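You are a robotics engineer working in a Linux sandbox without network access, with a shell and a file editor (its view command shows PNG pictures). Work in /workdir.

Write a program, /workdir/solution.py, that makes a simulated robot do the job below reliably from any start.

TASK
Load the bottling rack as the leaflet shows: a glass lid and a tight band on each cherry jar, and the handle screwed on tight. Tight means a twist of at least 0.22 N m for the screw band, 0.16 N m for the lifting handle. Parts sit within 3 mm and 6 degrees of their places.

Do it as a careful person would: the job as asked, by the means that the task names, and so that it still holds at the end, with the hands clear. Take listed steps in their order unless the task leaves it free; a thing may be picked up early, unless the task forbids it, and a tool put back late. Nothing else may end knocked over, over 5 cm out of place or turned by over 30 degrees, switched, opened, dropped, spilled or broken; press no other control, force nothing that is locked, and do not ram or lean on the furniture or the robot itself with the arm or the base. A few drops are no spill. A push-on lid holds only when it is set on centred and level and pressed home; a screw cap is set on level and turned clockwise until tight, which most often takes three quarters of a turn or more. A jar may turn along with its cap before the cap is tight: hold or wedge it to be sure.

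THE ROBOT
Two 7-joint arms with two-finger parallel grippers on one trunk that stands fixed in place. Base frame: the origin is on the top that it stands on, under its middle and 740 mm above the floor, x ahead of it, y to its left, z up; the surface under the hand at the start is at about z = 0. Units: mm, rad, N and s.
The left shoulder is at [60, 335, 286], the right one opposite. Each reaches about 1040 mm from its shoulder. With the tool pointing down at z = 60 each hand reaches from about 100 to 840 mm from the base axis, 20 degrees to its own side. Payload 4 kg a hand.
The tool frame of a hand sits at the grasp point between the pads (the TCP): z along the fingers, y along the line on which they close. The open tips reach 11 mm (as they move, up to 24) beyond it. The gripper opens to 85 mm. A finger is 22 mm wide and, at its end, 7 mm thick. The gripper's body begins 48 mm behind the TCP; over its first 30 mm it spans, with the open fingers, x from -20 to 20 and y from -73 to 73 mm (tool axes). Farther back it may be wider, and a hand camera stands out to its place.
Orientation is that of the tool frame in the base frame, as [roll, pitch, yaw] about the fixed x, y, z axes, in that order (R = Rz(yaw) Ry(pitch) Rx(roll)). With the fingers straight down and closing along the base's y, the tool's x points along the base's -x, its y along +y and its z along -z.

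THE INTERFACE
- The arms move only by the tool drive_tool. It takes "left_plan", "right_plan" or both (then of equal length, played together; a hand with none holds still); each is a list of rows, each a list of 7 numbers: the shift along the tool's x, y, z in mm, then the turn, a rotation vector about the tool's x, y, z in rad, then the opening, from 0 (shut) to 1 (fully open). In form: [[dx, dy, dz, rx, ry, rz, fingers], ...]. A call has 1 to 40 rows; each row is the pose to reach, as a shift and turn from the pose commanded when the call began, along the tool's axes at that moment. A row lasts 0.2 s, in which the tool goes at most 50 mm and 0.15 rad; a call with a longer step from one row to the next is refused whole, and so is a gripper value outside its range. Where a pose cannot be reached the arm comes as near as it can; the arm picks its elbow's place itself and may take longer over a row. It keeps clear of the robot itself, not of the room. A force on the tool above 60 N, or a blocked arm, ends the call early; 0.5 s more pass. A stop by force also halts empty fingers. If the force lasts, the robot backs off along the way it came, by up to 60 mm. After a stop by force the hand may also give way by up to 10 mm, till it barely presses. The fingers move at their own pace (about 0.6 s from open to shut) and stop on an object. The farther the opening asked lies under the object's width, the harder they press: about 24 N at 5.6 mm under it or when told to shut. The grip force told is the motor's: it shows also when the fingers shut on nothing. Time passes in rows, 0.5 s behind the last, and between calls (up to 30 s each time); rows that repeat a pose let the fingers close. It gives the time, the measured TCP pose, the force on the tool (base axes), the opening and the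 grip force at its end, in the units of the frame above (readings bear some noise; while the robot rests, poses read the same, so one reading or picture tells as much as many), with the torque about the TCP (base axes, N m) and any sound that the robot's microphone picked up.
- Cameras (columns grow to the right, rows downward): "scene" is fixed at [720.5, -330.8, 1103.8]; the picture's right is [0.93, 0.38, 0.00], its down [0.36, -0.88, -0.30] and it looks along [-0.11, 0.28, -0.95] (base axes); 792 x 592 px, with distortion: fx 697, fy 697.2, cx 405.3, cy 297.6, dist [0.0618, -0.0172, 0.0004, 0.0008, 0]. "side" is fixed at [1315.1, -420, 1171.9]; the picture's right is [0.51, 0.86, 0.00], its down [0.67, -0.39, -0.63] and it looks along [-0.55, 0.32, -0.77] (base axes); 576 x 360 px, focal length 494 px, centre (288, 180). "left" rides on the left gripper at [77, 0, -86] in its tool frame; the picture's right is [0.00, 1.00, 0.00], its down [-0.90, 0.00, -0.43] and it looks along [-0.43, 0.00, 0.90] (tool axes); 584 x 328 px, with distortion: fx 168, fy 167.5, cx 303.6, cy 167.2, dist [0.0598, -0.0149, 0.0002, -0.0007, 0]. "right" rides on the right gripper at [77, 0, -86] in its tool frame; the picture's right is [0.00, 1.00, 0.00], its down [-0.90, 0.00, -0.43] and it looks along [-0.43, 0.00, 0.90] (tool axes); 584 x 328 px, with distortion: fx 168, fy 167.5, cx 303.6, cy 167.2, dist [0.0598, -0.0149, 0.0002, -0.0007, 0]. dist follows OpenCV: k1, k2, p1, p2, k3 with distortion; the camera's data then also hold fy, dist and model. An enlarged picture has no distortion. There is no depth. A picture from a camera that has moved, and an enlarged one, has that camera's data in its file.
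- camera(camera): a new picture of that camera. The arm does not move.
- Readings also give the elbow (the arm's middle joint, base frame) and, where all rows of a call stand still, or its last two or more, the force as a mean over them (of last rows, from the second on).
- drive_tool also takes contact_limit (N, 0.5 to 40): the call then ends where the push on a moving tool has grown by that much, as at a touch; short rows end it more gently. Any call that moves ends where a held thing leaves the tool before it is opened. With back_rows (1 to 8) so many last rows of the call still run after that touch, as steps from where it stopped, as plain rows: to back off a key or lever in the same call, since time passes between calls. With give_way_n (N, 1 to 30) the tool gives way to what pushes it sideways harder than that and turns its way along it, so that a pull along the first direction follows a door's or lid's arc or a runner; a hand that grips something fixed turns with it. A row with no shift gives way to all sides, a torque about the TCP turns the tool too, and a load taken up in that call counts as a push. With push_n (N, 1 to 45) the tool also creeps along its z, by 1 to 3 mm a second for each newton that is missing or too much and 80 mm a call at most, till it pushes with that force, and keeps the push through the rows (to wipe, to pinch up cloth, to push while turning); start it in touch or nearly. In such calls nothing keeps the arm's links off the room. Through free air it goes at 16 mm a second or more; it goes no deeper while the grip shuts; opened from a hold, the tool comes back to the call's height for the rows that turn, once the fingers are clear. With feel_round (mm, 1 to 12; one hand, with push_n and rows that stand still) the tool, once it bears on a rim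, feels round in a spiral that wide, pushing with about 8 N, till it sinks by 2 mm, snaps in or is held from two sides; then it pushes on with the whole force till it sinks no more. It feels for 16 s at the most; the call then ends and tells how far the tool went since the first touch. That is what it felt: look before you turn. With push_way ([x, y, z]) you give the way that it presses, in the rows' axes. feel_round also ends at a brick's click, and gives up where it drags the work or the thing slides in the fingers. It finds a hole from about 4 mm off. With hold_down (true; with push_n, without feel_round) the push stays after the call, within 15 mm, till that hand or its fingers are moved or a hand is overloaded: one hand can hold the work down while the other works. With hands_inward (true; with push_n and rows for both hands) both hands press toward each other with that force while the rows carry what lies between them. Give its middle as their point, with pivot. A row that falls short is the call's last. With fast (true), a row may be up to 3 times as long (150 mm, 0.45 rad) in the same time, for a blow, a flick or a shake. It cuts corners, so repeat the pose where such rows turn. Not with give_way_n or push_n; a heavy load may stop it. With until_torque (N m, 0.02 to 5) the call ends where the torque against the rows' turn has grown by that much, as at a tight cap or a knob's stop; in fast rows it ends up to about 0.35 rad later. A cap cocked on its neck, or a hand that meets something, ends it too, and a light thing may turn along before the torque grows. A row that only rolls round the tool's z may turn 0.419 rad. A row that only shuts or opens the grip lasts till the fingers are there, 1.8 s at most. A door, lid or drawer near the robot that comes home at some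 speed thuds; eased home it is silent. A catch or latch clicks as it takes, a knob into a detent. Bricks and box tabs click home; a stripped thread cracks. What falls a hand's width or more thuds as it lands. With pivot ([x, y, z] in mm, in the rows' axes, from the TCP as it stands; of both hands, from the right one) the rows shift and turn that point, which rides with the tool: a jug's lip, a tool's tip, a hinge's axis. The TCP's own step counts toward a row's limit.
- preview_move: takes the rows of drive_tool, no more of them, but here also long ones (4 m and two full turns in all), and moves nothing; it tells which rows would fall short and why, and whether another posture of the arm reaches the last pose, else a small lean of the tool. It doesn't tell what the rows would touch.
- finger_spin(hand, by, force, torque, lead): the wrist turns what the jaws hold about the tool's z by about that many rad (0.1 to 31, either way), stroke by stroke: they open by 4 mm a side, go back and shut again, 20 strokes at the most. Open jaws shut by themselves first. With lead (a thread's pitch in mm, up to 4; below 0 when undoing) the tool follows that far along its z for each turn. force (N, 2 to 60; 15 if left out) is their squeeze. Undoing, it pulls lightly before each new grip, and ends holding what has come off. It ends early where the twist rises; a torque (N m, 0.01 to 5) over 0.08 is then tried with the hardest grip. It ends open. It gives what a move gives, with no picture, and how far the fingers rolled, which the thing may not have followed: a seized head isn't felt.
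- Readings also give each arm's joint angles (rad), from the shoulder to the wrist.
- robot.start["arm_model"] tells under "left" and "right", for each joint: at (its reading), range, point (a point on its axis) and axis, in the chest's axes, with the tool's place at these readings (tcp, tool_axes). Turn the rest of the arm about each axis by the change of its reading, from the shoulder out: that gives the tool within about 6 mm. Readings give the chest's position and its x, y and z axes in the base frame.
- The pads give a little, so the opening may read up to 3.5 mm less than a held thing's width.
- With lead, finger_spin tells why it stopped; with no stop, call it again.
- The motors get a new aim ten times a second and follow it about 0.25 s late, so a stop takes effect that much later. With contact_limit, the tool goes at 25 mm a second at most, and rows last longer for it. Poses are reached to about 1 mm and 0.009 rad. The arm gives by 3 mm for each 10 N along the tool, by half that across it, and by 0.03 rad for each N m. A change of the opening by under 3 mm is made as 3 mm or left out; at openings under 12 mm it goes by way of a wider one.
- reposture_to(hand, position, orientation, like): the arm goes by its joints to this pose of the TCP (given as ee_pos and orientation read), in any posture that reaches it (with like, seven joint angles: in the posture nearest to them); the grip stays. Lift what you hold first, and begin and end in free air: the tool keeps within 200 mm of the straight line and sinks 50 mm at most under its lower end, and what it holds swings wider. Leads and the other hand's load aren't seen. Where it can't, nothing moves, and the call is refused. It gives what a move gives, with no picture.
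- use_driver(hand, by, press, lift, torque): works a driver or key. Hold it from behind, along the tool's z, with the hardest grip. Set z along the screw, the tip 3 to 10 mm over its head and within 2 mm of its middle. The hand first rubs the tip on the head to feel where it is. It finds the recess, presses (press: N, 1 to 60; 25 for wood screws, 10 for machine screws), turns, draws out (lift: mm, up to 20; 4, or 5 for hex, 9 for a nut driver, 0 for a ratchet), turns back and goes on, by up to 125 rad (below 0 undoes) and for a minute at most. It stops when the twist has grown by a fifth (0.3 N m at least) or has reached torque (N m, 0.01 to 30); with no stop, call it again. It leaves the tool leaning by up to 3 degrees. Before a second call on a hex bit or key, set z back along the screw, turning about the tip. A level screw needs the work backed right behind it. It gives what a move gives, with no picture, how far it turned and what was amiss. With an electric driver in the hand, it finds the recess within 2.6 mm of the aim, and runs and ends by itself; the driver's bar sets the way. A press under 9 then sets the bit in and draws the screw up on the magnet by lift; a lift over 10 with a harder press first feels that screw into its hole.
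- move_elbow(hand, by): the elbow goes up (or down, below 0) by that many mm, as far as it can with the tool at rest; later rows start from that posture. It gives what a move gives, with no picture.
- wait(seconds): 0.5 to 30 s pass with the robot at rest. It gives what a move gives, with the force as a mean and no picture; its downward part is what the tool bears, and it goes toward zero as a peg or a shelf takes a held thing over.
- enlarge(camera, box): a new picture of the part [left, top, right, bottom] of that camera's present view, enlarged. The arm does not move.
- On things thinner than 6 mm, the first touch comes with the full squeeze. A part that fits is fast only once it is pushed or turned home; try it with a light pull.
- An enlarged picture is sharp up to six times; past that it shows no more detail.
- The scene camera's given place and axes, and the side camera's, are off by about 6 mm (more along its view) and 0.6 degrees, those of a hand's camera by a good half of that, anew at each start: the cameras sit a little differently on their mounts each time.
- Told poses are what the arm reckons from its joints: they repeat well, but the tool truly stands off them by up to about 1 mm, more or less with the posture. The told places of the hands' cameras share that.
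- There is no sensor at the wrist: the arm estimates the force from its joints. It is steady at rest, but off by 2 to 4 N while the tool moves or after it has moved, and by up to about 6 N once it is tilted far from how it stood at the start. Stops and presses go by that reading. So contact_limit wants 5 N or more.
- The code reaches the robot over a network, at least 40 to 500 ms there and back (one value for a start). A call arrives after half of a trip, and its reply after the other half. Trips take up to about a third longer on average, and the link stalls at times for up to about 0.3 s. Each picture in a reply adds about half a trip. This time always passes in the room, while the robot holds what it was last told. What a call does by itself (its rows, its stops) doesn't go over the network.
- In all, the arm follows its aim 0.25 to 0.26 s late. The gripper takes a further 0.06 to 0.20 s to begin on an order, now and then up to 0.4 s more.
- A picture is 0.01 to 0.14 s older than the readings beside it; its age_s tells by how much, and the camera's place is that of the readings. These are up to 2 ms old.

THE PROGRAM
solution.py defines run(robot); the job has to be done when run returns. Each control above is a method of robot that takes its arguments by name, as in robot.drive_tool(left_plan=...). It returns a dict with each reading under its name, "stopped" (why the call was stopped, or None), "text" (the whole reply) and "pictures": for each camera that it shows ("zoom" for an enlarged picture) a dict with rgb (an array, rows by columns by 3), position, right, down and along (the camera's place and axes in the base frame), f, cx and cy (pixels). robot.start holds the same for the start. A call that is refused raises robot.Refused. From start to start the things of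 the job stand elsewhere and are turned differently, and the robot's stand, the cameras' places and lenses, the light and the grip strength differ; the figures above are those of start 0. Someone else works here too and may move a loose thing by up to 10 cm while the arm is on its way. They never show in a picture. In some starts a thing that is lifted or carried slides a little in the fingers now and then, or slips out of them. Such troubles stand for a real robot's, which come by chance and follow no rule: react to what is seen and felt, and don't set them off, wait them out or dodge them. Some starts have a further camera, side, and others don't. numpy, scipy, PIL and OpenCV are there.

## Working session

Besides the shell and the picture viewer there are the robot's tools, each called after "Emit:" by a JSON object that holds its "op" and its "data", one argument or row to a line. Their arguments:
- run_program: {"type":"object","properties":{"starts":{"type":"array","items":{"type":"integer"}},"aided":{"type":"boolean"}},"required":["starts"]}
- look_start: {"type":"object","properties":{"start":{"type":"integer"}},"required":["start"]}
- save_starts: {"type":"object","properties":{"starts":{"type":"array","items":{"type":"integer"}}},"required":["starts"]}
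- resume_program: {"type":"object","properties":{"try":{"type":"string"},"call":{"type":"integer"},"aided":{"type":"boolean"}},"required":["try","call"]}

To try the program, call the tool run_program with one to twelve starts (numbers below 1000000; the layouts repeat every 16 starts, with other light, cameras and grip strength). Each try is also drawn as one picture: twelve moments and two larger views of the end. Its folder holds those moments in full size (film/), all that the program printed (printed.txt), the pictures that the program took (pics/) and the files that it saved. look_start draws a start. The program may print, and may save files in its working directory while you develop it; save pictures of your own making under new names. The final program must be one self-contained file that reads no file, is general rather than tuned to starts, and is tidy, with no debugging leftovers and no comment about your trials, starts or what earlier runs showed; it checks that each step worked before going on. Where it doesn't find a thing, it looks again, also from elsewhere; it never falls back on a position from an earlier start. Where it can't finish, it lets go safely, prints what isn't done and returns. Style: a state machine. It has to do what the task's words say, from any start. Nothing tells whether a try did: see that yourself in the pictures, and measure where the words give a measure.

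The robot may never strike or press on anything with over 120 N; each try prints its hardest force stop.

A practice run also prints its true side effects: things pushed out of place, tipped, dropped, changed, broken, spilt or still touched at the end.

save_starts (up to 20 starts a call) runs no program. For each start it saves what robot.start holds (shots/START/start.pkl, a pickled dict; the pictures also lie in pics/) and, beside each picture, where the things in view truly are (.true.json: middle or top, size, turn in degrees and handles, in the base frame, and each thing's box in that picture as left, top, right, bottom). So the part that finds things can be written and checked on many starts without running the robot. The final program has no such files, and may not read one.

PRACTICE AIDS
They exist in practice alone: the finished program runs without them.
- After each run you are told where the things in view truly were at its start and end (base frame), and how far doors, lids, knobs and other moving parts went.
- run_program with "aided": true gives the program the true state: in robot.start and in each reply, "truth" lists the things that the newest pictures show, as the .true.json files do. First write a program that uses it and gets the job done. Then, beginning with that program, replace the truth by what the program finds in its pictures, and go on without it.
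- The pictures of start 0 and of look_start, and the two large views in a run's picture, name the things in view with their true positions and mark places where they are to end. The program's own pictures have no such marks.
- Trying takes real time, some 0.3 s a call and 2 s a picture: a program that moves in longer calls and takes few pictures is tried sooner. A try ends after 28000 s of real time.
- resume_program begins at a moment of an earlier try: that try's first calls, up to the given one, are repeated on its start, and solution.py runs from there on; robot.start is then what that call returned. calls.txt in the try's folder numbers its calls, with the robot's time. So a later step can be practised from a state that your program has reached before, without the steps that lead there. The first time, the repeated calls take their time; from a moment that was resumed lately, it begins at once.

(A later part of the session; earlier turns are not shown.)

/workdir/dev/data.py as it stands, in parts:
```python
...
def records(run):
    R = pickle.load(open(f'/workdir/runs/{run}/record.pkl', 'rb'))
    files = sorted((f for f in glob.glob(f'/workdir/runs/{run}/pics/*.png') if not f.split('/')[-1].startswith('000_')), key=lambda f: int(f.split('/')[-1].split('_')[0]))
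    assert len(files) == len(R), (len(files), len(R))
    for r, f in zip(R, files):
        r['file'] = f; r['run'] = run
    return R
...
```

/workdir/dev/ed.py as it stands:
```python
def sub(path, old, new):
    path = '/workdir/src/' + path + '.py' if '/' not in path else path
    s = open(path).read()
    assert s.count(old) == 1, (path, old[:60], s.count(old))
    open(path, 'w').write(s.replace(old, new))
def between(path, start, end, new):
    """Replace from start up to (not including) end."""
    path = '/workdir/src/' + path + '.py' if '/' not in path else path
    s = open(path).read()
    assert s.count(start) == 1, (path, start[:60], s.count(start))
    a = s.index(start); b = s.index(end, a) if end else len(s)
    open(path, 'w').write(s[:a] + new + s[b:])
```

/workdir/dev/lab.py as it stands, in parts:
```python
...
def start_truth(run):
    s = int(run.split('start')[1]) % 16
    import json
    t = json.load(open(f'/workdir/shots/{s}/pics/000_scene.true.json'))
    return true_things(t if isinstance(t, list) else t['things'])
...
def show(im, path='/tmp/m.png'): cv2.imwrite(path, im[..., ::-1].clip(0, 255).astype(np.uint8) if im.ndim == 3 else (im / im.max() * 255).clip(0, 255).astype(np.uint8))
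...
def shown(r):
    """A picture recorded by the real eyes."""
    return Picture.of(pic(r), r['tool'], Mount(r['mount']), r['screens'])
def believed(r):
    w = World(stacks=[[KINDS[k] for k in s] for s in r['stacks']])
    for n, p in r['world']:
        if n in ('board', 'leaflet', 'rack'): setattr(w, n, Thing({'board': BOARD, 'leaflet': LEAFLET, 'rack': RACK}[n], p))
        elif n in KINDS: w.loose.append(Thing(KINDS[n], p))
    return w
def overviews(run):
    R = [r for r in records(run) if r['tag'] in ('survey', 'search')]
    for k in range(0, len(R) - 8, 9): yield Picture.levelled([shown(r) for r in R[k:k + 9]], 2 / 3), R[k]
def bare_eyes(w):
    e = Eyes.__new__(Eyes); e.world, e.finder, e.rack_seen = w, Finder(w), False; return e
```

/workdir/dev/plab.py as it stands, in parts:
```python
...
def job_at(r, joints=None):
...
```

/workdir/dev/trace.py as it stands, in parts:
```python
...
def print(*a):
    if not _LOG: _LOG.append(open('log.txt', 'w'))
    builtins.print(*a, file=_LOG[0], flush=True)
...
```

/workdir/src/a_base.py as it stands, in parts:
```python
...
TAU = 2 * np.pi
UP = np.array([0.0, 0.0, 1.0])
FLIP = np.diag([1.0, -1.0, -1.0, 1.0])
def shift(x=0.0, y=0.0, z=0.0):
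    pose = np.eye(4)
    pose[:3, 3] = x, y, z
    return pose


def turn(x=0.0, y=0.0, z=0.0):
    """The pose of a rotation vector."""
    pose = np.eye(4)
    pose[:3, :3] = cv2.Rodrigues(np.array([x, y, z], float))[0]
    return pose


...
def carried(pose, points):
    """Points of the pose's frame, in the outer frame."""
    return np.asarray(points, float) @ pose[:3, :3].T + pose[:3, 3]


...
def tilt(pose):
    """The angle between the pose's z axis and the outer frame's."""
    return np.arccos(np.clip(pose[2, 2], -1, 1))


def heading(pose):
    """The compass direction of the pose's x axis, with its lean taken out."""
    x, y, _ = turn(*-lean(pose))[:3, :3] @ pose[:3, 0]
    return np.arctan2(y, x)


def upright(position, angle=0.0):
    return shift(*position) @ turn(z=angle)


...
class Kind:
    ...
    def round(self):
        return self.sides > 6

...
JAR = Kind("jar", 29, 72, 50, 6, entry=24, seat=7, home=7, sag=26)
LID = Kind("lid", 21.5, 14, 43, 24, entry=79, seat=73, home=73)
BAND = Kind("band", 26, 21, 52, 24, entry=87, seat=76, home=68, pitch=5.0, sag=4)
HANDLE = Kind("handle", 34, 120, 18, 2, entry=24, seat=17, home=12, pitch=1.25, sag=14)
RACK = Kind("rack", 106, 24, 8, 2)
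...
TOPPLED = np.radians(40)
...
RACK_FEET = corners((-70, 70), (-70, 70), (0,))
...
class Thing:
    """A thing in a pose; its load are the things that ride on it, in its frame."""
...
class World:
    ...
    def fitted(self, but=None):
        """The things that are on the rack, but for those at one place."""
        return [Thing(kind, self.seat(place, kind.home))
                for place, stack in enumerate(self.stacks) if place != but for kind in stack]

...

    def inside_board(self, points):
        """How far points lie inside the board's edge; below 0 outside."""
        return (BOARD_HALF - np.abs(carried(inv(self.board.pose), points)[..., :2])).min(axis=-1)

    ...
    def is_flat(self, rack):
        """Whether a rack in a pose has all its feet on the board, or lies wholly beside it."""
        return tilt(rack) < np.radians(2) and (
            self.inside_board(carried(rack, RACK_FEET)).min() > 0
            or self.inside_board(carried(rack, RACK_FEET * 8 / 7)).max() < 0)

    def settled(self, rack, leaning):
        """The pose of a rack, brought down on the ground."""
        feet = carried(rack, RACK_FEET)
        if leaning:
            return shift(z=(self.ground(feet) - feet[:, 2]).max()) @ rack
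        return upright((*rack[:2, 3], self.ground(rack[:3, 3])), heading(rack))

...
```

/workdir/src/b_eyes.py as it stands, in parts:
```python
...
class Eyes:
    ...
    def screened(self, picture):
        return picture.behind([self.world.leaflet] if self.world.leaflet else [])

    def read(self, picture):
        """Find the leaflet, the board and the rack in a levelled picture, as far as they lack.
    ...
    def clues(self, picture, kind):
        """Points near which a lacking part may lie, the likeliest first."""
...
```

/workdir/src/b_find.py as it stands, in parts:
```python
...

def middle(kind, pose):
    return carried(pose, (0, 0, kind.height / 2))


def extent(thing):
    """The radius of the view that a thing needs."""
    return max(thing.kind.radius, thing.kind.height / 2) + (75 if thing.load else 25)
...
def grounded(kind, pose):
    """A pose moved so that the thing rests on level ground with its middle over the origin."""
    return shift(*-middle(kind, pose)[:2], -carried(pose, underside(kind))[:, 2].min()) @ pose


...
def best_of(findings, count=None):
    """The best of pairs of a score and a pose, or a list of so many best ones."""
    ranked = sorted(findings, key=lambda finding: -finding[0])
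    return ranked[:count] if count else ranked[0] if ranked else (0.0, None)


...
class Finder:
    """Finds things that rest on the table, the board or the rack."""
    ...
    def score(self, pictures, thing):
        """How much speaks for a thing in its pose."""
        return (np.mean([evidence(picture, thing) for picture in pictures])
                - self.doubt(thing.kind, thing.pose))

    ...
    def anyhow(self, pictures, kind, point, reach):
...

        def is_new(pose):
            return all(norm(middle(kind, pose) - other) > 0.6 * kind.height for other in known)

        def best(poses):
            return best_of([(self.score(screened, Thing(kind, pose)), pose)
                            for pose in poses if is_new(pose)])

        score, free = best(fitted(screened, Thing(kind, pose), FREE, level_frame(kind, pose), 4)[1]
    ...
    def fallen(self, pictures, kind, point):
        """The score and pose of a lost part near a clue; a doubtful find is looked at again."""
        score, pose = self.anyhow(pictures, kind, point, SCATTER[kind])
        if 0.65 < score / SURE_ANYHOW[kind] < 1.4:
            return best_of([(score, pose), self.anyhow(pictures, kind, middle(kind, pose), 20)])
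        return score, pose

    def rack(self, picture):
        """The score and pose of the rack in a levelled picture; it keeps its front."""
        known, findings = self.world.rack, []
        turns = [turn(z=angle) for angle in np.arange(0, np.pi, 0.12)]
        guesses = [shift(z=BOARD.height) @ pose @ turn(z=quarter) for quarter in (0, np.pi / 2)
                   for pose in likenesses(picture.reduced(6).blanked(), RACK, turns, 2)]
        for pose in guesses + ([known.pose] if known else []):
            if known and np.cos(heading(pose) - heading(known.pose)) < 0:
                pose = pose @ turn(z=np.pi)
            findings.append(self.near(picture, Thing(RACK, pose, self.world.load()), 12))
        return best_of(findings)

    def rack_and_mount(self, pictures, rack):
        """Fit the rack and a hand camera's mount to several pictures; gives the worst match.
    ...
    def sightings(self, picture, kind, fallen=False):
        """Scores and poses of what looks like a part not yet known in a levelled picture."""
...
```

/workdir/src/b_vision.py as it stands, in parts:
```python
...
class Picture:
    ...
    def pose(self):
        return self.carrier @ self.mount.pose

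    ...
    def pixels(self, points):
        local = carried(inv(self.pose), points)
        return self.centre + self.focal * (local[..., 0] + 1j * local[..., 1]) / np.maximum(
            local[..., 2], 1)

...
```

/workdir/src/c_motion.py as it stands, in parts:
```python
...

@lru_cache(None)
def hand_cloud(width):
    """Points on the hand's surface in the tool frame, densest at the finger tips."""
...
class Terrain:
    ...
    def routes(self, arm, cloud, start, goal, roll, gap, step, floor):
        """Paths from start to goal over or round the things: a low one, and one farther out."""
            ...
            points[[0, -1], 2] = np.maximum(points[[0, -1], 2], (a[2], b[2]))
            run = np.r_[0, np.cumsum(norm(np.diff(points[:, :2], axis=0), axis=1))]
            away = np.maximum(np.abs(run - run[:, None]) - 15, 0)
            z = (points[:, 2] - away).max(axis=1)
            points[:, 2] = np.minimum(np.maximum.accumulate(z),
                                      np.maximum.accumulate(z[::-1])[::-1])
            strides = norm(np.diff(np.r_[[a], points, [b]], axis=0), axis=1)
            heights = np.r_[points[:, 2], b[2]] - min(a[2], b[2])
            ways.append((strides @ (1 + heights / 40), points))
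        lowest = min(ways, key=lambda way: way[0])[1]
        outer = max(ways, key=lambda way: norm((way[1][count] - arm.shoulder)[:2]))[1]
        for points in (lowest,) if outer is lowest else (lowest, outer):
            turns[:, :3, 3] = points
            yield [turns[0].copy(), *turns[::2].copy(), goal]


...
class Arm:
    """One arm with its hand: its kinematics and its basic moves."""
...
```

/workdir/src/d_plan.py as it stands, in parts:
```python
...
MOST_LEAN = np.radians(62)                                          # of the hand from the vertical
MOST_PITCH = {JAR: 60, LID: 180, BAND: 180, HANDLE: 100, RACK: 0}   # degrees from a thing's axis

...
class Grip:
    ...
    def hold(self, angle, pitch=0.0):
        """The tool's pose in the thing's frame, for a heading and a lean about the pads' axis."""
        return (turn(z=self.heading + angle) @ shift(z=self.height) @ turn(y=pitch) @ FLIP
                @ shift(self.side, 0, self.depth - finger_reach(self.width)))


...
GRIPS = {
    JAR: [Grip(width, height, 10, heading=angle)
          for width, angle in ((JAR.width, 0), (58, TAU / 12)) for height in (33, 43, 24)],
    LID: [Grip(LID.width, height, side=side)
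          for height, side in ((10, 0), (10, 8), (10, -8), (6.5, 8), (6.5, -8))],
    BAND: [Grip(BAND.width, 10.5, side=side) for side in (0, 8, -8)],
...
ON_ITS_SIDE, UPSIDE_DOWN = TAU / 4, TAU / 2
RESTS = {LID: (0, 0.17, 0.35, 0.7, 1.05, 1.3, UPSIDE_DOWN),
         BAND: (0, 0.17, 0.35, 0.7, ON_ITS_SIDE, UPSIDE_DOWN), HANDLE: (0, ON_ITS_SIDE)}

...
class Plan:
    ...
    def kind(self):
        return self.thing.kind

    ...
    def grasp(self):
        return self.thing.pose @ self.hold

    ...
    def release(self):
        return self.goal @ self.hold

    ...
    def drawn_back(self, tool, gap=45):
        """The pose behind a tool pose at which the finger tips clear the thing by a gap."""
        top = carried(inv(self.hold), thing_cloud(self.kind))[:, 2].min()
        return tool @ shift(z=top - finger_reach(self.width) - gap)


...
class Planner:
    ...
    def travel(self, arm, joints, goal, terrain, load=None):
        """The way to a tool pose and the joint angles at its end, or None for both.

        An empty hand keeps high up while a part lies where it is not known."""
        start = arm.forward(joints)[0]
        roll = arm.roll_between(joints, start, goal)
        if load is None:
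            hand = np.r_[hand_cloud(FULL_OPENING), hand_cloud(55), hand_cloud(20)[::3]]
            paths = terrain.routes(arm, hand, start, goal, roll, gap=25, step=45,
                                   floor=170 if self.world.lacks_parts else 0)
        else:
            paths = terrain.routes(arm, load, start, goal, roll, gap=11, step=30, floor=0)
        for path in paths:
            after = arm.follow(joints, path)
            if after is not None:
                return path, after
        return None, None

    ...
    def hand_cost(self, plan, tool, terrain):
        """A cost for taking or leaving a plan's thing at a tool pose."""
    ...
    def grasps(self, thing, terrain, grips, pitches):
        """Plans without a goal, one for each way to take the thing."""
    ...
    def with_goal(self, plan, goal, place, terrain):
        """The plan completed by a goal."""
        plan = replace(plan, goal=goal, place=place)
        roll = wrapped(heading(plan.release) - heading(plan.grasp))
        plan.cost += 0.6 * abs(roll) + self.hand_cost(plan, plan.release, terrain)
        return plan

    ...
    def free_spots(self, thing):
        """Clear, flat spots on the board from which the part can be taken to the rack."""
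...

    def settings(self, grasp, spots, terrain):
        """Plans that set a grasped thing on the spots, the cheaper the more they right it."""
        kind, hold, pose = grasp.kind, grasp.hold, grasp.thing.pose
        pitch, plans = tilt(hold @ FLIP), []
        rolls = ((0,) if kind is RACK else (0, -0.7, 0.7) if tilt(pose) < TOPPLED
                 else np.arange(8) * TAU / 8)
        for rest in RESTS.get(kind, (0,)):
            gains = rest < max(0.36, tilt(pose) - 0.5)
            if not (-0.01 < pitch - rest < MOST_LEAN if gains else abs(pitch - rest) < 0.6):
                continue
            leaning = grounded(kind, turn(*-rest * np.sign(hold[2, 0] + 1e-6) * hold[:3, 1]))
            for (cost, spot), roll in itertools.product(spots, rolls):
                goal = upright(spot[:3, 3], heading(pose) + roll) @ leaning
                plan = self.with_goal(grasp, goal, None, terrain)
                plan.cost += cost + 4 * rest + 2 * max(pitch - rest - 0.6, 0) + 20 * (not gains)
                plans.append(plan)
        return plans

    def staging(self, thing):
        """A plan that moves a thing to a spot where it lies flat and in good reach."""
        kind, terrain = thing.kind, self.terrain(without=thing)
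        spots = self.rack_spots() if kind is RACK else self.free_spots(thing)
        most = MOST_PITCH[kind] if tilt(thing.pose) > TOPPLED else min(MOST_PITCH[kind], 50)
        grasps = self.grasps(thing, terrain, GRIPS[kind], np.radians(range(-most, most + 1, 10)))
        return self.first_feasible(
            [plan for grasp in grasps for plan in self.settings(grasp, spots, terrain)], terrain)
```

```bash
cd /workdir && sed -n 1,30p runs/026_start105/log.txt | cut -c1-200; echo ...; sed -n 58,75p runs/026_start105/log.txt | cut -c1-200; echo ...; sed -n 216,232p runs/026_start105/log.txt | cut -c1-200; grep -n "now at" runs/026_start105/log.txt | cut -c1-200
```

```text
    ~ survey #0 stacks [0, 0, 0, 0, 0] loose j j j21 j h b b b b l l7 l l rack [421. -51.  10.] 180 board [420.9 -31.1]
[0 +21 cpu 25.2] survey 
[21 +0 cpu 0.2] choose left jar at [231. -90.  10.] tilt 0 -> 2 [464.  -8.  17.] pitch 0 cost 1.7
    ~ calib #9 err [-0.   0.1  0. ] tilt 0/0 yaw -0.3 stacks [0, 0, 0, 0, 0] loose j j j21 j h b b b b l l6 l l rack [430.  -43.9  10. ] 180 board [429.7 -24. ]
[21 +46 cpu 8.1] approach z 129.9 w 85.2 F [ 0. -0.  0.] Tz -0.08 q [ 0.9  0.6  0.1  1.6 -0.   0.9 -1.9]
[68 +0 cpu 0.1] choose left jar at [239. -83.  10.] tilt 0 -> 2 [473.  -1.  17.] pitch 0 cost 0.0
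    ~ look #13 jar 1.25 moved 0.9 tilt 0 err [-0.4  0.   0. ] tilt 0/0 yaw -0.3
[68 +11 cpu 0.3] approach z 149.0 w 62.4 F [-0. -2. -1.] Tz 0.05 q [ 1.2  0.5  0.   1.7 -0.   0.9 -2.2]
    ~ look #14 jar 1.24 moved 0.3 tilt 0 err [-0.6  0.1 -0. ] tilt 0/0 yaw -0.3
[78 +7 cpu 0.2] grasp z 54.1 w 50.0 F [-1. -2.  1.] Tz 0.09 q [ 1.2  0.7  0.   1.8 -0.   0.6 -2.2]
    | drive_tool stopped: stopped in row 3 (left hand): the held thing left the tool; the commanded pose is now the measured one
[86 +1 cpu 0.0] carry z 112.3 w 39.6 F [ 0. -1.  0.] Tz 0.01 q [ 1.2  0.6  0.   1.8 -0.   0.8 -2.2]
carry: the left arm was stopped: stopped in row 3 (left hand): the held thing left the tool; the commanded pose is now the measured one
[87 +4 cpu 0.0] recover 
    ~ survey #15 stacks [0, 0, 0, 0, 0] loose j j j21 h b b b b l l6 l l rack [429.4 -43.7  13.8] 180 board [429.7 -24. ]
[91 +8 cpu 7.6] survey 
    ~ examine #24 jar at [242. -86.  46.]: ['1.16'] err [ 0.5 -0.1  0.8] tilt 0/0 yaw 0.5 missing 0
    ~ end #26 stacks [0, 0, 0, 0, 0] loose j j j21 h b b b b l l6 l l j rack [429.4 -43.7  13.8] 180 board [429.7 -24. ]
[99 +21 cpu 16.3] search 
[120 +0 cpu 0.1] choose left jar at [242. -86.  11.] tilt 0 -> 2 [473.  -1.  20.] pitch 0 cost 0.0
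    ~ look #26 jar 1.24 moved 0.6 tilt 0 err [0.2 0.  0.3] tilt 0/0 yaw 0.1
[120 +18 cpu 0.2] approach z 148.6 w 62.4 F [-0. -1.  1.] Tz -0.15 q [ 1.1  0.5 -0.   1.7  0.   0.9 -1.2]
    ~ look #27 jar 1.29 moved 0.3 tilt 0 err [0.1 0.1 0. ] tilt 0/0 yaw 0.1
[138 +7 cpu 0.2] grasp z 53.8 w 50.0 F [-1. -0. -0.] Tz 0.06 q [ 1.1  0.7 -0.   1.8  0.   0.6 -1.1]
[145 +5 cpu 0.0] carry z 115.2 w 50.0 F [-1. -1. -2.] Tz -0.07 q [ 0.7  0.7 -0.   1.5 -0.   1.  -0.7]
    ~ held #28 0.56 slid [0.3 0.5 0.4] 0 err [-0.2  0.4 -0.5] tilt 1/0 yaw -0.5
    ~ seat #29 ['0.66'] jar [0. 0.] err [0.6 0.8 3.8] tilt 0/0 yaw -0.1
    ~ held #30 0.56 slid [0.1 0.  0.2] 0 err [ 0.1 -0.   0.4] tilt 1/0 yaw 0.0
    ~ seat #31 ['0.57'] jar [0. 0.] err [0.4 1.6 3.8] tilt 0/0 yaw -0.1
    ~ proud -2.9
...
[175 +22 cpu 4.6] set_in z 99.4 w 50.0 F [-2. -0. -4.] Tz -0.18 q [ 0.9  0.9  0.2  1.2 -0.2  1.1 -1.7]
set_in: the jar doesn't go into its seat
[197 +1 cpu 0.0] recover z 99.6 w 50.0 F [-2. -0. -4.] Tz -0.19 q [ 0.9  0.9  0.2  1.2 -0.2  1.1 -1.7]
[198 +6 cpu 0.0] carry z 98.8 w 50.0 F [-1. -0. -2.] Tz 0.02 q [ 1.6  0.6  0.2  1.9 -0.2  0.8 -2.3]
    ~ held #47 0.68 slid [0.  0.1 0.1] 0 err [-1.   0.7  0.4] tilt 0/0 yaw -0.1
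    ~ proud 0.7
[204 +5 cpu 0.6] set_aside z 64.7 w 50.0 F [-1. -0. -3.] Tz -0.02 q [ 1.6  0.6  0.2  1.9 -0.2  0.7 -2.3]
    ~ look #48 jar 1.33 moved 0.5 tilt 0 err [ 0.  -0.3  0.1] tilt 0/0 yaw -0.4
[208 +3 cpu 0.2] let_go z 148.9 w 62.4 F [ 0. -1. -1.] Tz -0.16 q [ 1.6  0.5  0.3  1.8 -0.1  0.9 -2.3]
[211 +0 cpu 0.0] choose 
    ~ survey #49 stacks [0, 0, 1, 0, 0] loose j j j21 h b b b b l l6 l l rack [430.1 -43.9  10. ] 180 board [429.7 -24. ]
[211 +10 cpu 9.4] survey 
[221 +0 cpu 0.5] choose right jar at [210. 124.  10.] tilt 21 -> None [220.  82.  10.] pitch 0 cost 4.4
    ~ calib #58 err [ 0.1  0.  -0. ] tilt 0/0 yaw 0.1 stacks [0, 0, 1, 0, 0] loose j j j21 h b b b b l l6 l l rack [430.1 -44.   10. ] -180 board [429.7 -24. ]
[221 +28 cpu 6.2] approach z 130.4 w 85.2 F [ 0.  0. -1.] Tz 0.20 q [-0.1  0.8 -1.1  1.8  0.8  1.1  1.2]
[250 +0 cpu 0.5] choose right jar at [210. 124.  10.] tilt 21 -> None [220.  82.  10.] pitch 0 cost 2.9
    ~ look #62 jar 1.14 moved 2.1 tilt 21 err [ 0.8 -0.2  0.4] tilt 21/21 yaw 0.5
[250 +10 cpu 1.0] approach z 139.0 w 62.0 F [ 0. -1.  1.] Tz 0.15 q [ 1.   1.1 -0.9  1.   0.7  1.7  0.9]
...
    * t 599 screw band now at [420.0, -65.0, 43.0] tilt 90 tools [array([329., 513., 358.]), array([387.,   2., 135.])]
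[594 +6 cpu 0.0] carry z 134.7 w 0.0 F [1. 0. 0.] Tz 0.25 q [ 0.6  0.6 -0.3  1.7  0.2  0.9 -1.5]
carry: DROP band row 16/20 over [ 20. -33. 102.]
[600 +4 cpu 0.0] recover 
    ~ survey #136 stacks [2, 2, 2, 2, 0] loose h b b b rack [430.  -43.8  10. ] 180 board [429.7 -24. ]
[604 +5 cpu 18.2] survey 
    ~ examine #145 band at [387.   2. 108.]: ['1.05'] err [ 0.3 -0.9 -0.8] tilt 90/90 yaw 0.0 missing 0
    ~ end #147 stacks [2, 2, 2, 2, 0] loose h b b b b90 rack [430.  -43.8  10. ] 180 board [429.7 -24. ]
[609 +42 cpu 40.9] search 
[651 +0 cpu 2.1] choose right band at [773. -27.  10.] tilt 0 -> None [654. -70.  10.] pitch 20 cost 5.8
    ~ look #147 band 1.78 moved 2.7 tilt 2 err [-0.1  0.2 -1.7] tilt 2/0 yaw 0.0
[651 +32 cpu 0.3] approach z 100.0 w 64.3 F [-1. -2.  0.] Tz 0.09 q [ 0.1  1.1 -0.6  1.   0.5  0.9  0.1]
[683 +0 cpu 2.1] choose right band at [772. -24.   8.] tilt 2 -> None [654. -70.  10.] pitch 20 cost 6.0
    ~ look #148 band 1.85 moved 0.9 tilt 0 err [-0.4 -0.1 -2. ] tilt 0/0 yaw 0.0
[683 +4 cpu 0.3] approach z 100.5 w 64.3 F [0. 0. 0.] Tz 0.16 q [ 0.1  1.1 -0.6  1.   0.5  0.8  0.1]
    ~ look #149 band 1.46 moved 0.8 tilt 1 err [-0.5 -0.  -1.2] tilt 1/0 yaw 0.0
[687 +6 cpu 0.2] grasp z 37.9 w 51.1 F [-1. -2. -0.] Tz 0.27 q [ 0.2  1.2 -0.5  0.8  0.5  0.8  0.1]
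103:    * t 318 cherry jar now at [138.0, 33.0, 46.0] tilt 0 tools [array([329., 513., 360.]), array([224.,  -9., 111.])]
159:    * t 454 glass seal lid now at [546.0, -69.0, 17.0] tilt 0 tools [array([494., -18., 128.]), array([ 329., -512.,  360.])]
216:    * t 599 screw band now at [420.0, -65.0, 43.0] tilt 90 tools [array([329., 513., 358.]), array([387.,   2., 135.])]
```

```bash
cd /workdir && sed -n 14,22p runs/026_start99/log.txt | cut -c1-200; echo ...; sed -n 29,88p runs/026_start99/log.txt | cut -c1-220
```

```text
[130 +9 cpu 0.2] grasp z 53.7 w 50.0 F [-1. -3.  1.] Tz 0.11 q [ 1.3  0.7  0.2  1.8 -0.2  0.7 -2.1]
[139 +6 cpu 0.0] carry z 113.2 w 0.0 F [ 1. -1.  0.] Tz 0.21 q [ 0.8  0.7  0.2  1.5 -0.1  0.9 -1.6]
carry: DROP jar row 14/15 over [ 43. -43.  59.]
[145 +5 cpu 0.0] recover 
    ~ survey #35 stacks [0, 0, 0, 0, 0] loose j j j h b b b13 b l l l rack [401.  -10.3  10. ] 57 board [429.4 -24.5]
[150 +8 cpu 6.8] survey 
    ~ calib #44 err [-0.1  0.1 -0. ] tilt 0/0 yaw -0.2 stacks [0, 0, 0, 0, 0] loose j j j h b b b13 b l l l rack [400.9  -9.9  10. ] 57 board [429.4 -24.5]
    ~ examine #48 jar at [466.   1.  46.]: ['0.50'] err [10.7  9.6 -8.1] tilt 114/65 yaw 0.0 missing 1
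    ~ examine #50 jar at [401. -10.  55.]: ['0.42'] err [-32.4 -61.4 -37.4] tilt 6/65 yaw 0.0 missing 1
...
    ~ end #99 stacks [0, 0, 0, 0, 0] loose j j j h b b b13 b l l l l38 rack [400.9  -9.9  10. ] 57 board [429.4 -24.5]
[158 +181 cpu 69.0] search 
[338 +0 cpu 0.2] choose left jar at [239.  37.  10.] tilt 0 -> 3 [460.   3.  17.] pitch 0 cost 0.7
    ~ look #99 jar 1.10 moved 0.9 tilt 0 err [-0.7  0.4 -0.6] tilt 0/0 yaw -0.1
[338 +12 cpu 0.3] approach z 147.4 w 62.4 F [ 0. -1.  1.] Tz 0.08 q [ 0.7  0.4 -0.5  2.1  0.2  0.8 -1.2]
    ~ look #100 jar 1.10 moved 0.4 tilt 0 err [-0.7  0.  -0.6] tilt 0/0 yaw -0.1
[350 +8 cpu 0.2] grasp z 53.5 w 50.0 F [1. 0. 0.] Tz 0.15 q [ 0.8  0.6 -0.3  2.2  0.4  0.4 -1.4]
    * t 364 cherry jar now at [489.0, -30.0, 58.0] tilt 89 tools [array([463.,  -2., 126.]), array([ 329., -513.,  360.])]
[359 +5 cpu 0.0] carry z 126.2 w 50.0 F [-5. -1. 18.] Tz 0.15 q [ 0.4  0.7 -0.4  1.5  0.3  1.  -0.9]
carry: the left arm fell short
[364 +1 cpu 0.0] recover z 126.2 w 50.0 F [-4. -1. 18.] Tz 0.16 q [ 0.4  0.7 -0.4  1.5  0.3  1.  -0.9]
    * t 366 cherry jar now at [514.0, -24.0, 35.0] tilt 90 tools [array([462.,   0., 171.]), array([ 329., -513.,  360.])]
[365 +1 cpu 0.0] carry z 171.1 w 50.0 F [ 0. -1. -3.] Tz 0.18 q [ 0.4  0.7 -0.4  1.4  0.3  1.1 -0.9]
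carry: the left arm fell short
[366 +11 cpu 0.0] recover 
    ~ survey #101 stacks [0, 0, 0, 0, 0] loose j j h b b b13 b l l l rack [401.1 -10.3  10.1] 57 board [429.4 -24.5]
[377 +6 cpu 6.5] survey 
    ~ placed #112 True 1.05 err [-0.6 -1.1  0.2] tilt 0/0 yaw -0.3
    ~ examine #110 jar at [459.   5.  46.]: ['1.05'] err [-0.6 -1.1  0.2] tilt 0/0 yaw -0.3 missing 1
    ~ examine #113 jar at [528. -24.  46.]: ['0.68'] err [-0.8 -0.5  0.1] tilt 90/0 yaw -0.8 missing 0
    ~ examine #115 lid at [562. 121.  16.]: ['1.11'] err [-0.3 -1.8 -0.8] tilt 37/37 yaw 0.0 missing 0
    ~ end #117 stacks [0, 0, 0, 1, 0] loose j j h b b b13 b l l l j90 l37 rack [401.1 -10.3  10.1] 57 board [429.4 -24.5]
[383 +88 cpu 45.1] search 
[472 +0 cpu 0.3] choose right jar at [188. 120.  10.] tilt 0 -> 2 [414. -70.  17.] pitch 0 cost 0.4
    ~ look #117 jar 1.22 moved 2.6 tilt 0 err [-0.6 -0.7 -0.4] tilt 0/0 yaw -0.3
[472 +10 cpu 1.0] approach z 148.1 w 62.1 F [0. 0. 0.] Tz -0.10 q [ 0.8  0.7 -0.7  1.7  0.5  1.  -0.5]
    ~ look #118 jar 1.15 moved 0.4 tilt 0 err [-0.3 -0.5 -0.5] tilt 0/0 yaw -0.3
[481 +10 cpu 0.7] grasp z 54.1 w 50.0 F [ 0. -0.  2.] Tz -0.12 q [ 0.9  0.8 -0.6  1.8  0.6  0.8 -0.6]
    | drive_tool stopped: stopped in row 3 (right hand): the held thing left the tool; the commanded pose is now the measured one
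    * t 493 cherry jar now at [169.0, 188.0, 25.0] tilt 90 tools [array([330., 513., 357.]), array([188., 117., 111.])]
[491 +2 cpu 0.0] carry z 110.7 w 28.1 F [0. 0. 2.] Tz 0.04 q [ 0.9  0.7 -0.7  1.7  0.5  0.9 -0.5]
carry: the right arm was stopped: stopped in row 3 (right hand): the held thing left the tool; the commanded pose is now the measured one
[493 +5 cpu 0.0] recover 
    ~ survey #119 stacks [0, 0, 0, 1, 0] loose j h b b b13 b l l l j90 l37 rack [401.  -10.2   9.9] 57 board [429.4 -24.5]
[498 +6 cpu 7.6] survey 
    ~ examine #128 jar at [183. 178.  36.]: ['0.61'] err [ 0.   0.7 -0.7] tilt 92/90 yaw 0.0 missing 0
    ~ end #130 stacks [0, 0, 0, 1, 0] loose j h b b b13 b l l l j90 l37 j92 rack [401.  -10.2   9.9] 57 board [429.4 -24.5]
[504 +25 cpu 27.1] search 
[530 +0 cpu 0.4] choose left jar at [128. -83.  10.] tilt 0 -> 0 [388.  49.  17.] pitch 0 cost 1.8
[530 +38 cpu 0.1] approach z 357.3 w 85.2 F [ 1. -0. -1.] Tz 0.02 q [-0.6  0.  -0.   1.7 -0.   1.4  0. ]
[567 +0 cpu 0.4] choose left jar at [128. -83.  10.] tilt 0 -> 0 [388.  49.  17.] pitch 0 cost 1.8
    ~ look #130 jar 1.07 moved 1.9 tilt 0 err [-0.7 -0.2 -0.5] tilt 0/0 yaw -0.1
[567 +6 cpu 0.3] approach z 147.7 w 62.4 F [1. 0. 1.] Tz 0.09 q [ 1.   0.5 -0.6  1.8  0.4  0.9 -1.7]
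    ~ look #131 jar 1.05 moved 0.5 tilt 0 err [-0.5  0.1 -0. ] tilt 0/0 yaw -0.4
[574 +8 cpu 0.2] grasp z 54.2 w 50.0 F [-1.  1.  1.] Tz 0.31 q [ 1.1  0.7 -0.5  1.9  0.5  0.7 -1.9]
[582 +5 cpu 0.0] carry z 114.0 w 50.0 F [ 0. -1. -1.] Tz 0.17 q [ 0.3  0.6 -0.6  1.8  0.5  0.9 -1.1]
    ~ held #132 0.52 slid [-0.5  0.2 -0.3] 0 err [-0.7 -0.1 -0.3] tilt 0/0 yaw -0.1
    ~ seat #133 ['1.01'] jar [0. 0.] err [-0.4 -0.1 -0.1] tilt 0/0 yaw -0.2
    ~ held #134 0.53 slid [ 0.1 -0.1  0. ] 0 err [-1.3  0.3 -0.2] tilt 0/0 yaw -0.6
    ~ seat #135 ['0.84'] jar [0. 0.] err [-0.7 -0.3 -0.1] tilt 0/0 yaw -0.2
    ~ proud 0.1
[587 +9 cpu 1.6] set_in z 61.4 w 50.0 F [ 0.  1. -2.] Tz 0.12 q [ 0.3  0.7 -0.5  1.9  0.5  0.7 -1.1]
    ~ placed #136 True 1.16 err [-0.8  0.6 -1.1] tilt 1/0 yaw -0.5
[596 +4 cpu 0.1] let_go z 155.0 w 62.4 F [ 1. -2.  0.] Tz 0.15 q [ 0.3  0.6 -0.6  1.8  0.4  1.  -1. ]
[600 +6 cpu 0.3] choose 
[606 +0 cpu 0.3] choose 
choose: no jar is in sight and in reach
[606 +0 cpu 0.0] recover 
    ~ survey #137 stacks [1, 0, 0, 1, 0] loose h b b b13 b l l l rack [401.  -10.1   9.7] 57 board [429.4 -24.5]
[606 +0 cpu 7.8] survey 
```

```bash
cd /workdir && cat > /tmp/g21.py <<'EOF'
exec(open('/workdir/dev/plab.py').read())
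run='026_start99'; R=records(run); start_truth(run)
r=R[150]; job=job_at(r,{'left':Arm.REST,'right':Arm.REST}); w=job.world; P=job.planner
for th in [t for t in w.loose if t.kind is JAR]:
    print(middle(JAR,th.pose).round(), th.pose[:3,2].round(2), 'x',th.pose[:3,0].round(2))
    terrain=P.terrain(without=th); spots=P.free_spots(th); print(' spots',[(round(c,1),s[:2,3].round()) for c,s in spots])
    gr=P.grasps(th,terrain,GRIPS[JAR],np.radians(range(-60,61,10))); print(' grasps',len(gr))
    for g in gr[:10]:
        S=[p for p in P.settings(g,spots,terrain) if p.cost<np.inf]
        way,j=P.travel(g.arm,g.arm.joints,g.drawn_back(g.grasp),P.terrain())
        print('  ',g.arm.side,g.width,'pitch %.0f lean %.0f cost %.1f'%(np.degrees(tilt(g.hold@FLIP)),np.degrees(tilt(g.grasp@FLIP)),g.cost),g.grasp[:3,2].round(2),'settings',len(S),'way',way is not None)
    print(' plan',P.staging(th))
im=shown(R[147]).rgb; im2=shown(R[149]).rgb
show(np.hstack([im,im2]))
EOF
OMP_NUM_THREADS=1 python3 /tmp/g21.py
```

```text
[169. 188.  25.] [-0.13  0.99 -0.04] x [-0.99 -0.13 -0.  ]
 spots [(np.float64(2.7), array([205.,  82.])), (np.float64(2.9), array([250.,  81.])), (np.float64(2.9), array([160.,  82.])), (np.float64(3.3), array([220.,  37.])), (np.float64(3.5), array([175.,  37.]))]
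 grasps 0
 plan None
[513. -24.  35.] [-0.36 -0.93 -0.  ] x [ 0.47 -0.19  0.86]
 spots [(np.float64(3.4), array([ 504., -130.])), (np.float64(5.3), array([280.,  81.])), (np.float64(5.3), array([ 309., -129.])), (np.float64(5.7), array([250.,  36.])), (np.float64(6.0), array([ 264., -114.]))]
 grasps 0
 plan None
```

View /tmp/m.png

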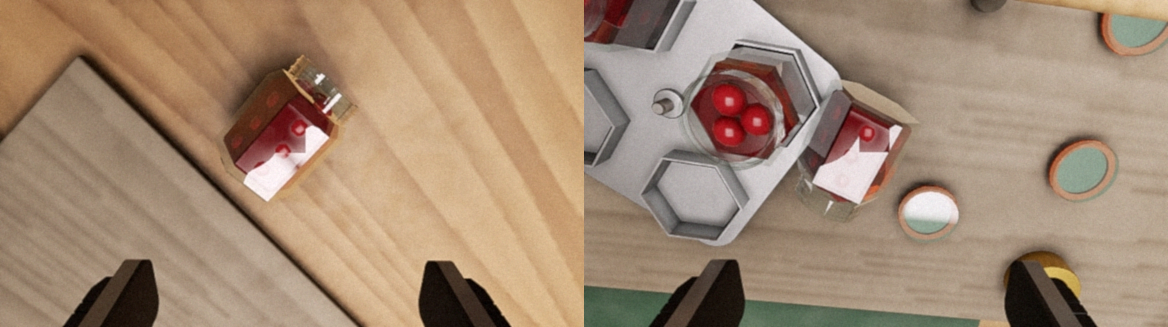

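```bash
cd /workdir && python3 - <<'EOF'
exec(open('dev/ed.py').read())
sub('a_base','''        """Whether a rack in a pose has all its feet on the board, or lies wholly beside it."""
        return tilt(rack) < np.radians(2) and (
            self.inside_board(carried(rack, RACK_FEET)).min() > 0
            or self.inside_board(carried(rack, RACK_FEET * 8 / 7)).max() < 0)
''','''        """Whether a rack in a pose has all its feet on the board, or lies wholly beside it."""
        margin = 0 if tilt(rack) < np.radians(2) else 15
        return (self.inside_board(carried(rack, RACK_FEET)).min() > margin
                or self.inside_board(carried(rack, RACK_FEET * 8 / 7)).max() < -margin)
''')
sub('b_find','''        return best_of(findings)

    def rack_and_mount''','''        score, pose = best_of(findings)
        return score, self.world.settled(pose, leaning=not self.world.is_flat(pose))

    def rack_and_mount''')
sub('b_find','''        def is_new(pose):
            return all(norm(middle(kind, pose) - other) > 0.6 * kind.height for other in known)

        def best(poses):
            return best_of([(self.score(screened, Thing(kind, pose)), pose)
                            for pose in poses if is_new(pose)])
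''','''        def best(poses):
            return best_of([(self.score(screened, Thing(kind, pose)), pose)
                            for pose in poses if world.has_room(kind, pose)])
''')
sub('a_base','''    def inside_board(self, points):''','''    def has_room(self, kind, pose):
        """Whether a part in a pose would lie neither in a jar nor in another of its kind."""
        for other in self.loose + self.fitted():
            x, y, z = carried(inv(other.pose), middle(kind, pose)) - UP * other.kind.height / 2
            if (other.kind is JAR and np.hypot(x, y) < 22 and abs(z) < 33
                    or other.kind is kind and norm((x, y, z)) < 0.85 * min(kind.height, kind.width)):
                return False
        return True

    def inside_board(self, points):''')
sub('b_find','''def middle(kind, pose):
    return carried(pose, (0, 0, kind.height / 2))


''','')
sub('a_base','''@lru_cache(None)
def outline(kind):''','''def middle(kind, pose):
    return carried(pose, (0, 0, kind.height / 2))


@lru_cache(None)
def outline(kind):''')
EOF
grep -n "def routes" -A42 src/c_motion.py | head -5; awk 'length>100{print FILENAME": "FNR}' src/*.py; sed -n 300,322p runs/026_start96/log.txt | cut -c1-200
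```

```text
84:    def routes(self, arm, cloud, start, goal, roll, gap, step, floor):
85-        """Paths from start to goal over or round the things: a low one, and one farther out."""
86-        a, b = start[:3, 3], goal[:3, 3]
87-        length = apart(start, goal)
88-        leans = lean(start), lean(goal)
src/a_base.py: 227
[867 +0 cpu 0.1] choose left band at [640. -39.  10.] tilt 0 -> 0 [474.  -0.  86.] pitch 0 cost 1.1
    ~ look #156 band 1.66 moved 0.8 tilt 1 err [-1.1 -0.7 -0.8] tilt 1/0 yaw 0.0
[867 +3 cpu 0.2] approach z 97.1 w 64.0 F [-0.  0. -1.] Tz 0.04 q [ 0.5  1.1 -0.1  0.7  0.1  1.4 -0.8]
    ~ look #157 band 1.44 moved 1.1 tilt 0 err [-0.4 -0.4 -0. ] tilt 0/0 yaw 0.0
[870 +5 cpu 0.2] grasp z 37.3 w 50.7 F [0. 0. 1.] Tz -0.01 q [ 0.5  1.2 -0.1  0.7  0.   1.2 -0.8]
    * t 879 screw band now at [528.0, -13.0, 36.0] tilt 90 tools [array([474.,  -0., 136.]), array([ 329., -513.,  360.])]
[875 +5 cpu 0.0] carry z 135.9 w 0.0 F [ 0. -0.  2.] Tz 0.08 q [ 0.6  0.7 -0.1  1.4  0.   1.  -1. ]
carry: DROP band row 12/15 over [ 43.  43. 102.]
[880 +4 cpu 0.0] recover 
    ~ survey #158 stacks [2, 3, 3, 3, 0] loose h rack [430.2 -43.8  10.5] -0 board [429.6 -23.7]
[884 +5 cpu 15.0] survey 
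    ~ examine #167 band at [474.  -0. 107.]: ['0.69'] err [-7.4  0.4 -9.8] tilt 25/0 yaw 0.0 missing 0
    ~ end #169 stacks [2, 3, 3, 3, 0] loose h b25 rack [430.2 -43.8  10.5] -0 board [429.6 -23.7]
[889 +42 cpu 40.1] search 
[931 +34 cpu 1.2] choose 
[965 +0 cpu 1.2] choose 
choose: no band is in sight and in reach
[965 +0 cpu 0.0] recover 
    ~ survey #169 stacks [2, 3, 3, 3, 0] loose h rack [430.2 -43.8  10.5] -0 board [429.6 -23.7]
[965 +0 cpu 13.7] survey 
    ~ examine #178 band at [375.  -0.  79.]: ['0.36'] err [  5.6 -38.1 -65.6] tilt 173/0 yaw 0.0 missing 1
    ~ examine #180 band at [430. -44.  36.]: ['0.68'] err [  3.    0.5 -61.2] tilt 173/0 yaw 0.0 missing 0
    ~ end #182 stacks [2, 3, 3, 3, 0] loose h b173 rack [430.2 -43.8  10.5] -0 board [429.6 -23.7]
```

```bash
cd /workdir && python3 - <<'EOF'
exec(open('dev/ed.py').read())
sub('a_base','''        for other in self.loose + self.fitted():
            x, y, z = carried(inv(other.pose), middle(kind, pose)) - UP * other.kind.height / 2
            if (other.kind is JAR and np.hypot(x, y) < 22 and abs(z) < 33
                    or other.kind is kind and norm((x, y, z)) < 0.85 * min(kind.height, kind.width)):
                return False
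        return True
''','''        for other in self.loose + self.fitted():
            offset = carried(inv(other.pose), middle(kind, pose)) - UP * other.kind.height / 2
            if (other.kind is JAR and norm(offset[:2]) < 22 and abs(offset[2]) < 33
                    or other.kind is kind and norm(offset) < 0.85 * min(kind.height, kind.width)):
                return False
        return True
''')
sub('c_motion','''    def routes(self, arm, cloud, start, goal, roll, gap, step, floor):
        """Paths from start to goal over or round the things: a low one, and one farther out."""
''','''    def routes(self, arm, cloud, start, goal, roll, gap, step, floor=0, shun=None):
        """Paths from start to goal over or round the things, the best first.

        The best ones are low and keep away from a pose to shun; the last lies farthest out."""
''')
between('c_motion','''            ways.append((strides @ (1 + heights / 40), points))''','''            turns[:, :3, 3] = points''','''            near = 0 if shun is None else 105 - norm(points[:, :2] - shun[:2, 3], axis=1)
            risk = 12 * strides[:-1] * np.clip(near / 45, 0, 1.5) ** 2
            ways.append((strides @ (1 + heights / 40) + risk.sum(), points))
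        best = [points for _, points in sorted(ways, key=lambda way: way[0])]
        outer = max(best, key=lambda points: norm((points[count] - arm.shoulder)[:2]))
        for points in [points for k, points in enumerate(best) if k < 3 or points is outer]:
''')
sub('d_plan','''        An empty hand keeps high up while a part lies where it is not known."""''','''        An empty hand keeps high up while a part lies where it is not known. A load goes round
        the middle of the rack, from where it could hardly be fetched if it fell."""''')
sub('d_plan','''gap=11, step=30, floor=0)''','''gap=11, step=30,
                                   shun=self.world.rack.pose)''')
sub('d_plan','''MOST_PITCH = {JAR: 60, LID: 180, BAND: 180, HANDLE: 100, RACK: 0}   # degrees from a thing's axis''','''MOST_PITCH = {JAR: 100, LID: 180, BAND: 180, HANDLE: 100, RACK: 0}  # degrees from a thing's axis''')
sub('d_plan','''RESTS = {LID: (0, 0.17, 0.35, 0.7, 1.05, 1.3, UPSIDE_DOWN),
         BAND: (0, 0.17, 0.35, 0.7, ON_ITS_SIDE, UPSIDE_DOWN), HANDLE: (0, ON_ITS_SIDE)}''','''RESTS = {JAR: (0, ON_ITS_SIDE), LID: (0, 0.17, 0.35, 0.7, 1.05, 1.3, UPSIDE_DOWN),
         BAND: (0, 0.17, 0.35, 0.7, ON_ITS_SIDE, UPSIDE_DOWN), HANDLE: (0, ON_ITS_SIDE), RACK: (0,)}''')
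between('d_plan','''    def settings(self, grasp''','''    def staging(self''','''    def settings(self, grasp, spots, terrain):
        """Plans that set a grasped thing on the spots, the cheaper the more they right it.

        What cannot be righted yet is laid so that the next grasp can do it."""
        kind, hold, pose = grasp.kind, grasp.hold, grasp.thing.pose
        pitch, sense, plans = tilt(hold @ FLIP), -np.sign(hold[2, 0] + 1e-6), []
        rolls = ((0,) if kind is RACK else (0, -0.7, 0.7) if tilt(pose) < TOPPLED
                 else np.arange(8) * TAU / 8)
        for rest in RESTS[kind]:
            gains = rest < max(0.36, tilt(pose) - 0.5)
            if not (-0.01 < pitch - rest < MOST_LEAN if gains else abs(pitch - rest) < 0.6):
                continue
            leaning = grounded(kind, turn(*rest * sense * hold[:3, 1]))
            righting = hold @ turn(y=sense * (pitch - rest + 0.7))
            for (cost, spot), roll in itertools.product(spots, rolls):
                goal = upright(spot[:3, 3], heading(pose) + roll) @ leaning
                plan = self.with_goal(grasp, goal, None, terrain)
                plan.cost += cost + 4 * rest + 2 * max(pitch - rest - 0.6, 0)
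                if not gains and plan.cost < np.inf:
                    plan.cost += 20 + min(10, *(
                        self.hand_cost(replace(plan, arm=arm, hold=righting), goal @ righting,
                                       terrain) for arm in self.arms))
                plans.append(plan)
        return plans

''')
EOF
awk 'length>100{print FILENAME": "FNR}' src/*.py; sed -n 84,128p src/c_motion.py
cat > /tmp/g22.py <<'EOF'
exec(open('/workdir/dev/plab.py').read())
run='026_start99'; R=records(run); start_truth(run)
r=R[150]; job=job_at(r,{'left':Arm.REST,'right':Arm.REST}); w=job.world; P=job.planner
for th in [t for t in w.loose if t.kind is JAR]:
    for k in range(3):
        t0=time.time(); p=P.staging(th)
        print(middle(JAR,th.pose).round(), th.pose[:3,2].round(2), p and (p.arm.side,p.width,'pitch %.0f lean %.0f -> rest %.0f lean %.0f'%tuple(np.degrees([tilt(p.hold@FLIP),tilt(p.grasp@FLIP),tilt(p.goal),tilt(p.release@FLIP)])),middle(JAR,p.goal).round(),round(p.cost,1)),'%.1fs'%(time.time()-t0))
        if not p or tilt(p.goal)<.1: break
        th.pose=p.goal
run='026_start96'; R=records(run); start_truth(run)
for pano,r in overviews(run):
    if r['t']<880: continue
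    w=believed(R[167]); e=bare_eyes(w); e.overview=pano; e.lost=[Thing(BAND,shift(474,0,97))]
    print([c.round() for c in e.clues(pano,BAND)]); 
    print([(round(s,2),middle(BAND,q).round(),round(np.degrees(tilt(q)))) for s,q in e.finder.sightings(e.screened(pano),BAND,True)][:8])
    c=pano.pixels(np.array([500,-20,30.])); x,y=int(c.real),int(c.imag); im=pano.rgb[y-160:y+160,x-220:x+220]
    break
for i in (167,180):
    w=believed(R[i+1]); s,q=Finder(w).fallen([shown(R[i]),shown(R[i+1])],BAND,R[i]['centre']); print(i,round(s,2),middle(BAND,q).round(),np.degrees(tilt(q)).round())
show(np.hstack([cv2.resize(im,(451,328)),shown(R[167]).rgb,shown(R[168]).rgb]))
EOF
OMP_NUM_THREADS=1 python3 /tmp/g22.py
```

```text
    def routes(self, arm, cloud, start, goal, roll, gap, step, floor=0, shun=None):
        """Paths from start to goal over or round the things, the best first.

        The best ones are low and keep away from a pose to shun; the last lies farthest out."""
        a, b = start[:3, 3], goal[:3, 3]
        length = apart(start, goal)
        leans = lean(start), lean(goal)
        count = int(max(length / step, (abs(roll) + norm(leans[1] - leans[0])) / 0.13)) + 2
        shares = np.linspace(0, 1, 2 * count + 1)
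        turns = np.array([turn(*(leans[0] + share * (leans[1] - leans[0])))
                          @ turn(z=heading(start) + share * roll) @ FLIP for share in shares])
        clouds = cloud @ turns[:, :3, :3].transpose(0, 2, 1)
        aside = np.cross(UP, b - a) / max(length, 1)
        ways = []
        for bow in (0, -40, 40, -80, 80, -140, 140):
            if abs(bow) > 0.6 * length:
                continue
            points = a + np.outer(shares, b - a) + np.outer(bow * np.sin(np.pi * shares), aside)
            points[:, 2] = max(min(a[2], b[2]), floor)
            points[:, 2] += np.maximum(gap - self.gap(clouds + points[:, None], 14), 0)
            points[:, 2] = np.maximum(points[:, 2], arm.lowest(points, turns[:, :3, 2]))
            points[[0, -1], 2] = np.maximum(points[[0, -1], 2], (a[2], b[2]))
            run = np.r_[0, np.cumsum(norm(np.diff(points[:, :2], axis=0), axis=1))]
            away = np.maximum(np.abs(run - run[:, None]) - 15, 0)
            z = (points[:, 2] - away).max(axis=1)
            points[:, 2] = np.minimum(np.maximum.accumulate(z),
                                      np.maximum.accumulate(z[::-1])[::-1])
            strides = norm(np.diff(np.r_[[a], points, [b]], axis=0), axis=1)
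            heights = np.r_[points[:, 2], b[2]] - min(a[2], b[2])
            near = 0 if shun is None else 105 - norm(points[:, :2] - shun[:2, 3], axis=1)
            risk = 12 * strides[:-1] * np.clip(near / 45, 0, 1.5) ** 2
            ways.append((strides @ (1 + heights / 40) + risk.sum(), points))
        best = [points for _, points in sorted(ways, key=lambda way: way[0])]
        outer = max(best, key=lambda points: norm((points[count] - arm.shoulder)[:2]))
        for points in [points for k, points in enumerate(best) if k < 3 or points is outer]:
            turns[:, :3, 3] = points
            yield [turns[0].copy(), *turns[::2].copy(), goal]


def in_steps(start, path, step, swing=0.14):
    """The path with poses put in between, so that no stride is longer than asked."""
    poses = []
    for a, b in zip([start, *path], path):
        stride, spin = b[:3, 3] - a[:3, 3], rotation_vector(inv(a) @ b)
        count = int(max(norm(stride) / step, norm(spin) / swing)) + 1
[169. 188.  25.] [-0.13  0.99 -0.04] ('right', 58, 'pitch 90 lean 2 -> rest 90 lean 0', array([205.,  82.,  35.]), np.float64(38.2)) 0.9s
[205.  82.  35.] [-0.13  0.99  0.  ] ('right', 58, 'pitch 60 lean 30 -> rest 0 lean 60', array([235.,  22.,  46.]), np.float64(12.1)) 1.8s
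[513. -24.  35.] [-0.36 -0.93 -0.  ] None 0.3s
[array([474.,   0., 108.]), array([430., -44.,  36.]), array([387.,  -0.,  95.]), array([387., -86.,  96.]), array([473., -86.,  96.]), array([ 207., -183.,   36.]), array([ 483., -101.,   21.])]
[(np.float64(0.68), array([ 207., -183.,   36.]), 86), (np.float64(0.45), array([ 483., -101.,   21.]), 2), (np.float64(0.39), array([ 418., -163.,   36.]), 92), (np.float64(0.37), array([ 604., -163.,   36.]), 91), (np.float64(0.36), array([ 123., -162.,   36.]), 92), (np.float64(0.34), array([520., -18.,  21.]), 177), (np.float64(0.15), array([1049.,  339.,   10.]), 180), (np.float64(0.14), array([ 103., -186.,   36.]), 94)]
167 0.61 [367. -31.  44.] 96.0
180 0.65 [389.   1.  20.] 148.0Traceback (most recent call last):
  File "/tmp/g22.py", line 20, in <module>
    show(np.hstack([cv2.resize(im,(451,328)),shown(R[167]).rgb,shown(R[168]).rgb]))
         ~~~~~~~~~^^^^^^^^^^^^^^^^^^^^^^^^^^^^^^^^^^^^^^^^^^^^^^^^^^^^^^^^^^^^^^^^
    return _nx.concatenate(arrs, 1, dtype=dtype, casting=casting)
           ~~~~~~~~~~~~~~~^^^^^^^^^^^^^^^^^^^^^^^^^^^^^^^^^^^^^^^
ValueError: all the input array dimensions except for the concatenation axis must match exactly, but along dimension 0, the array at index 0 has size 328 and the array at index 1 has size 327
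```

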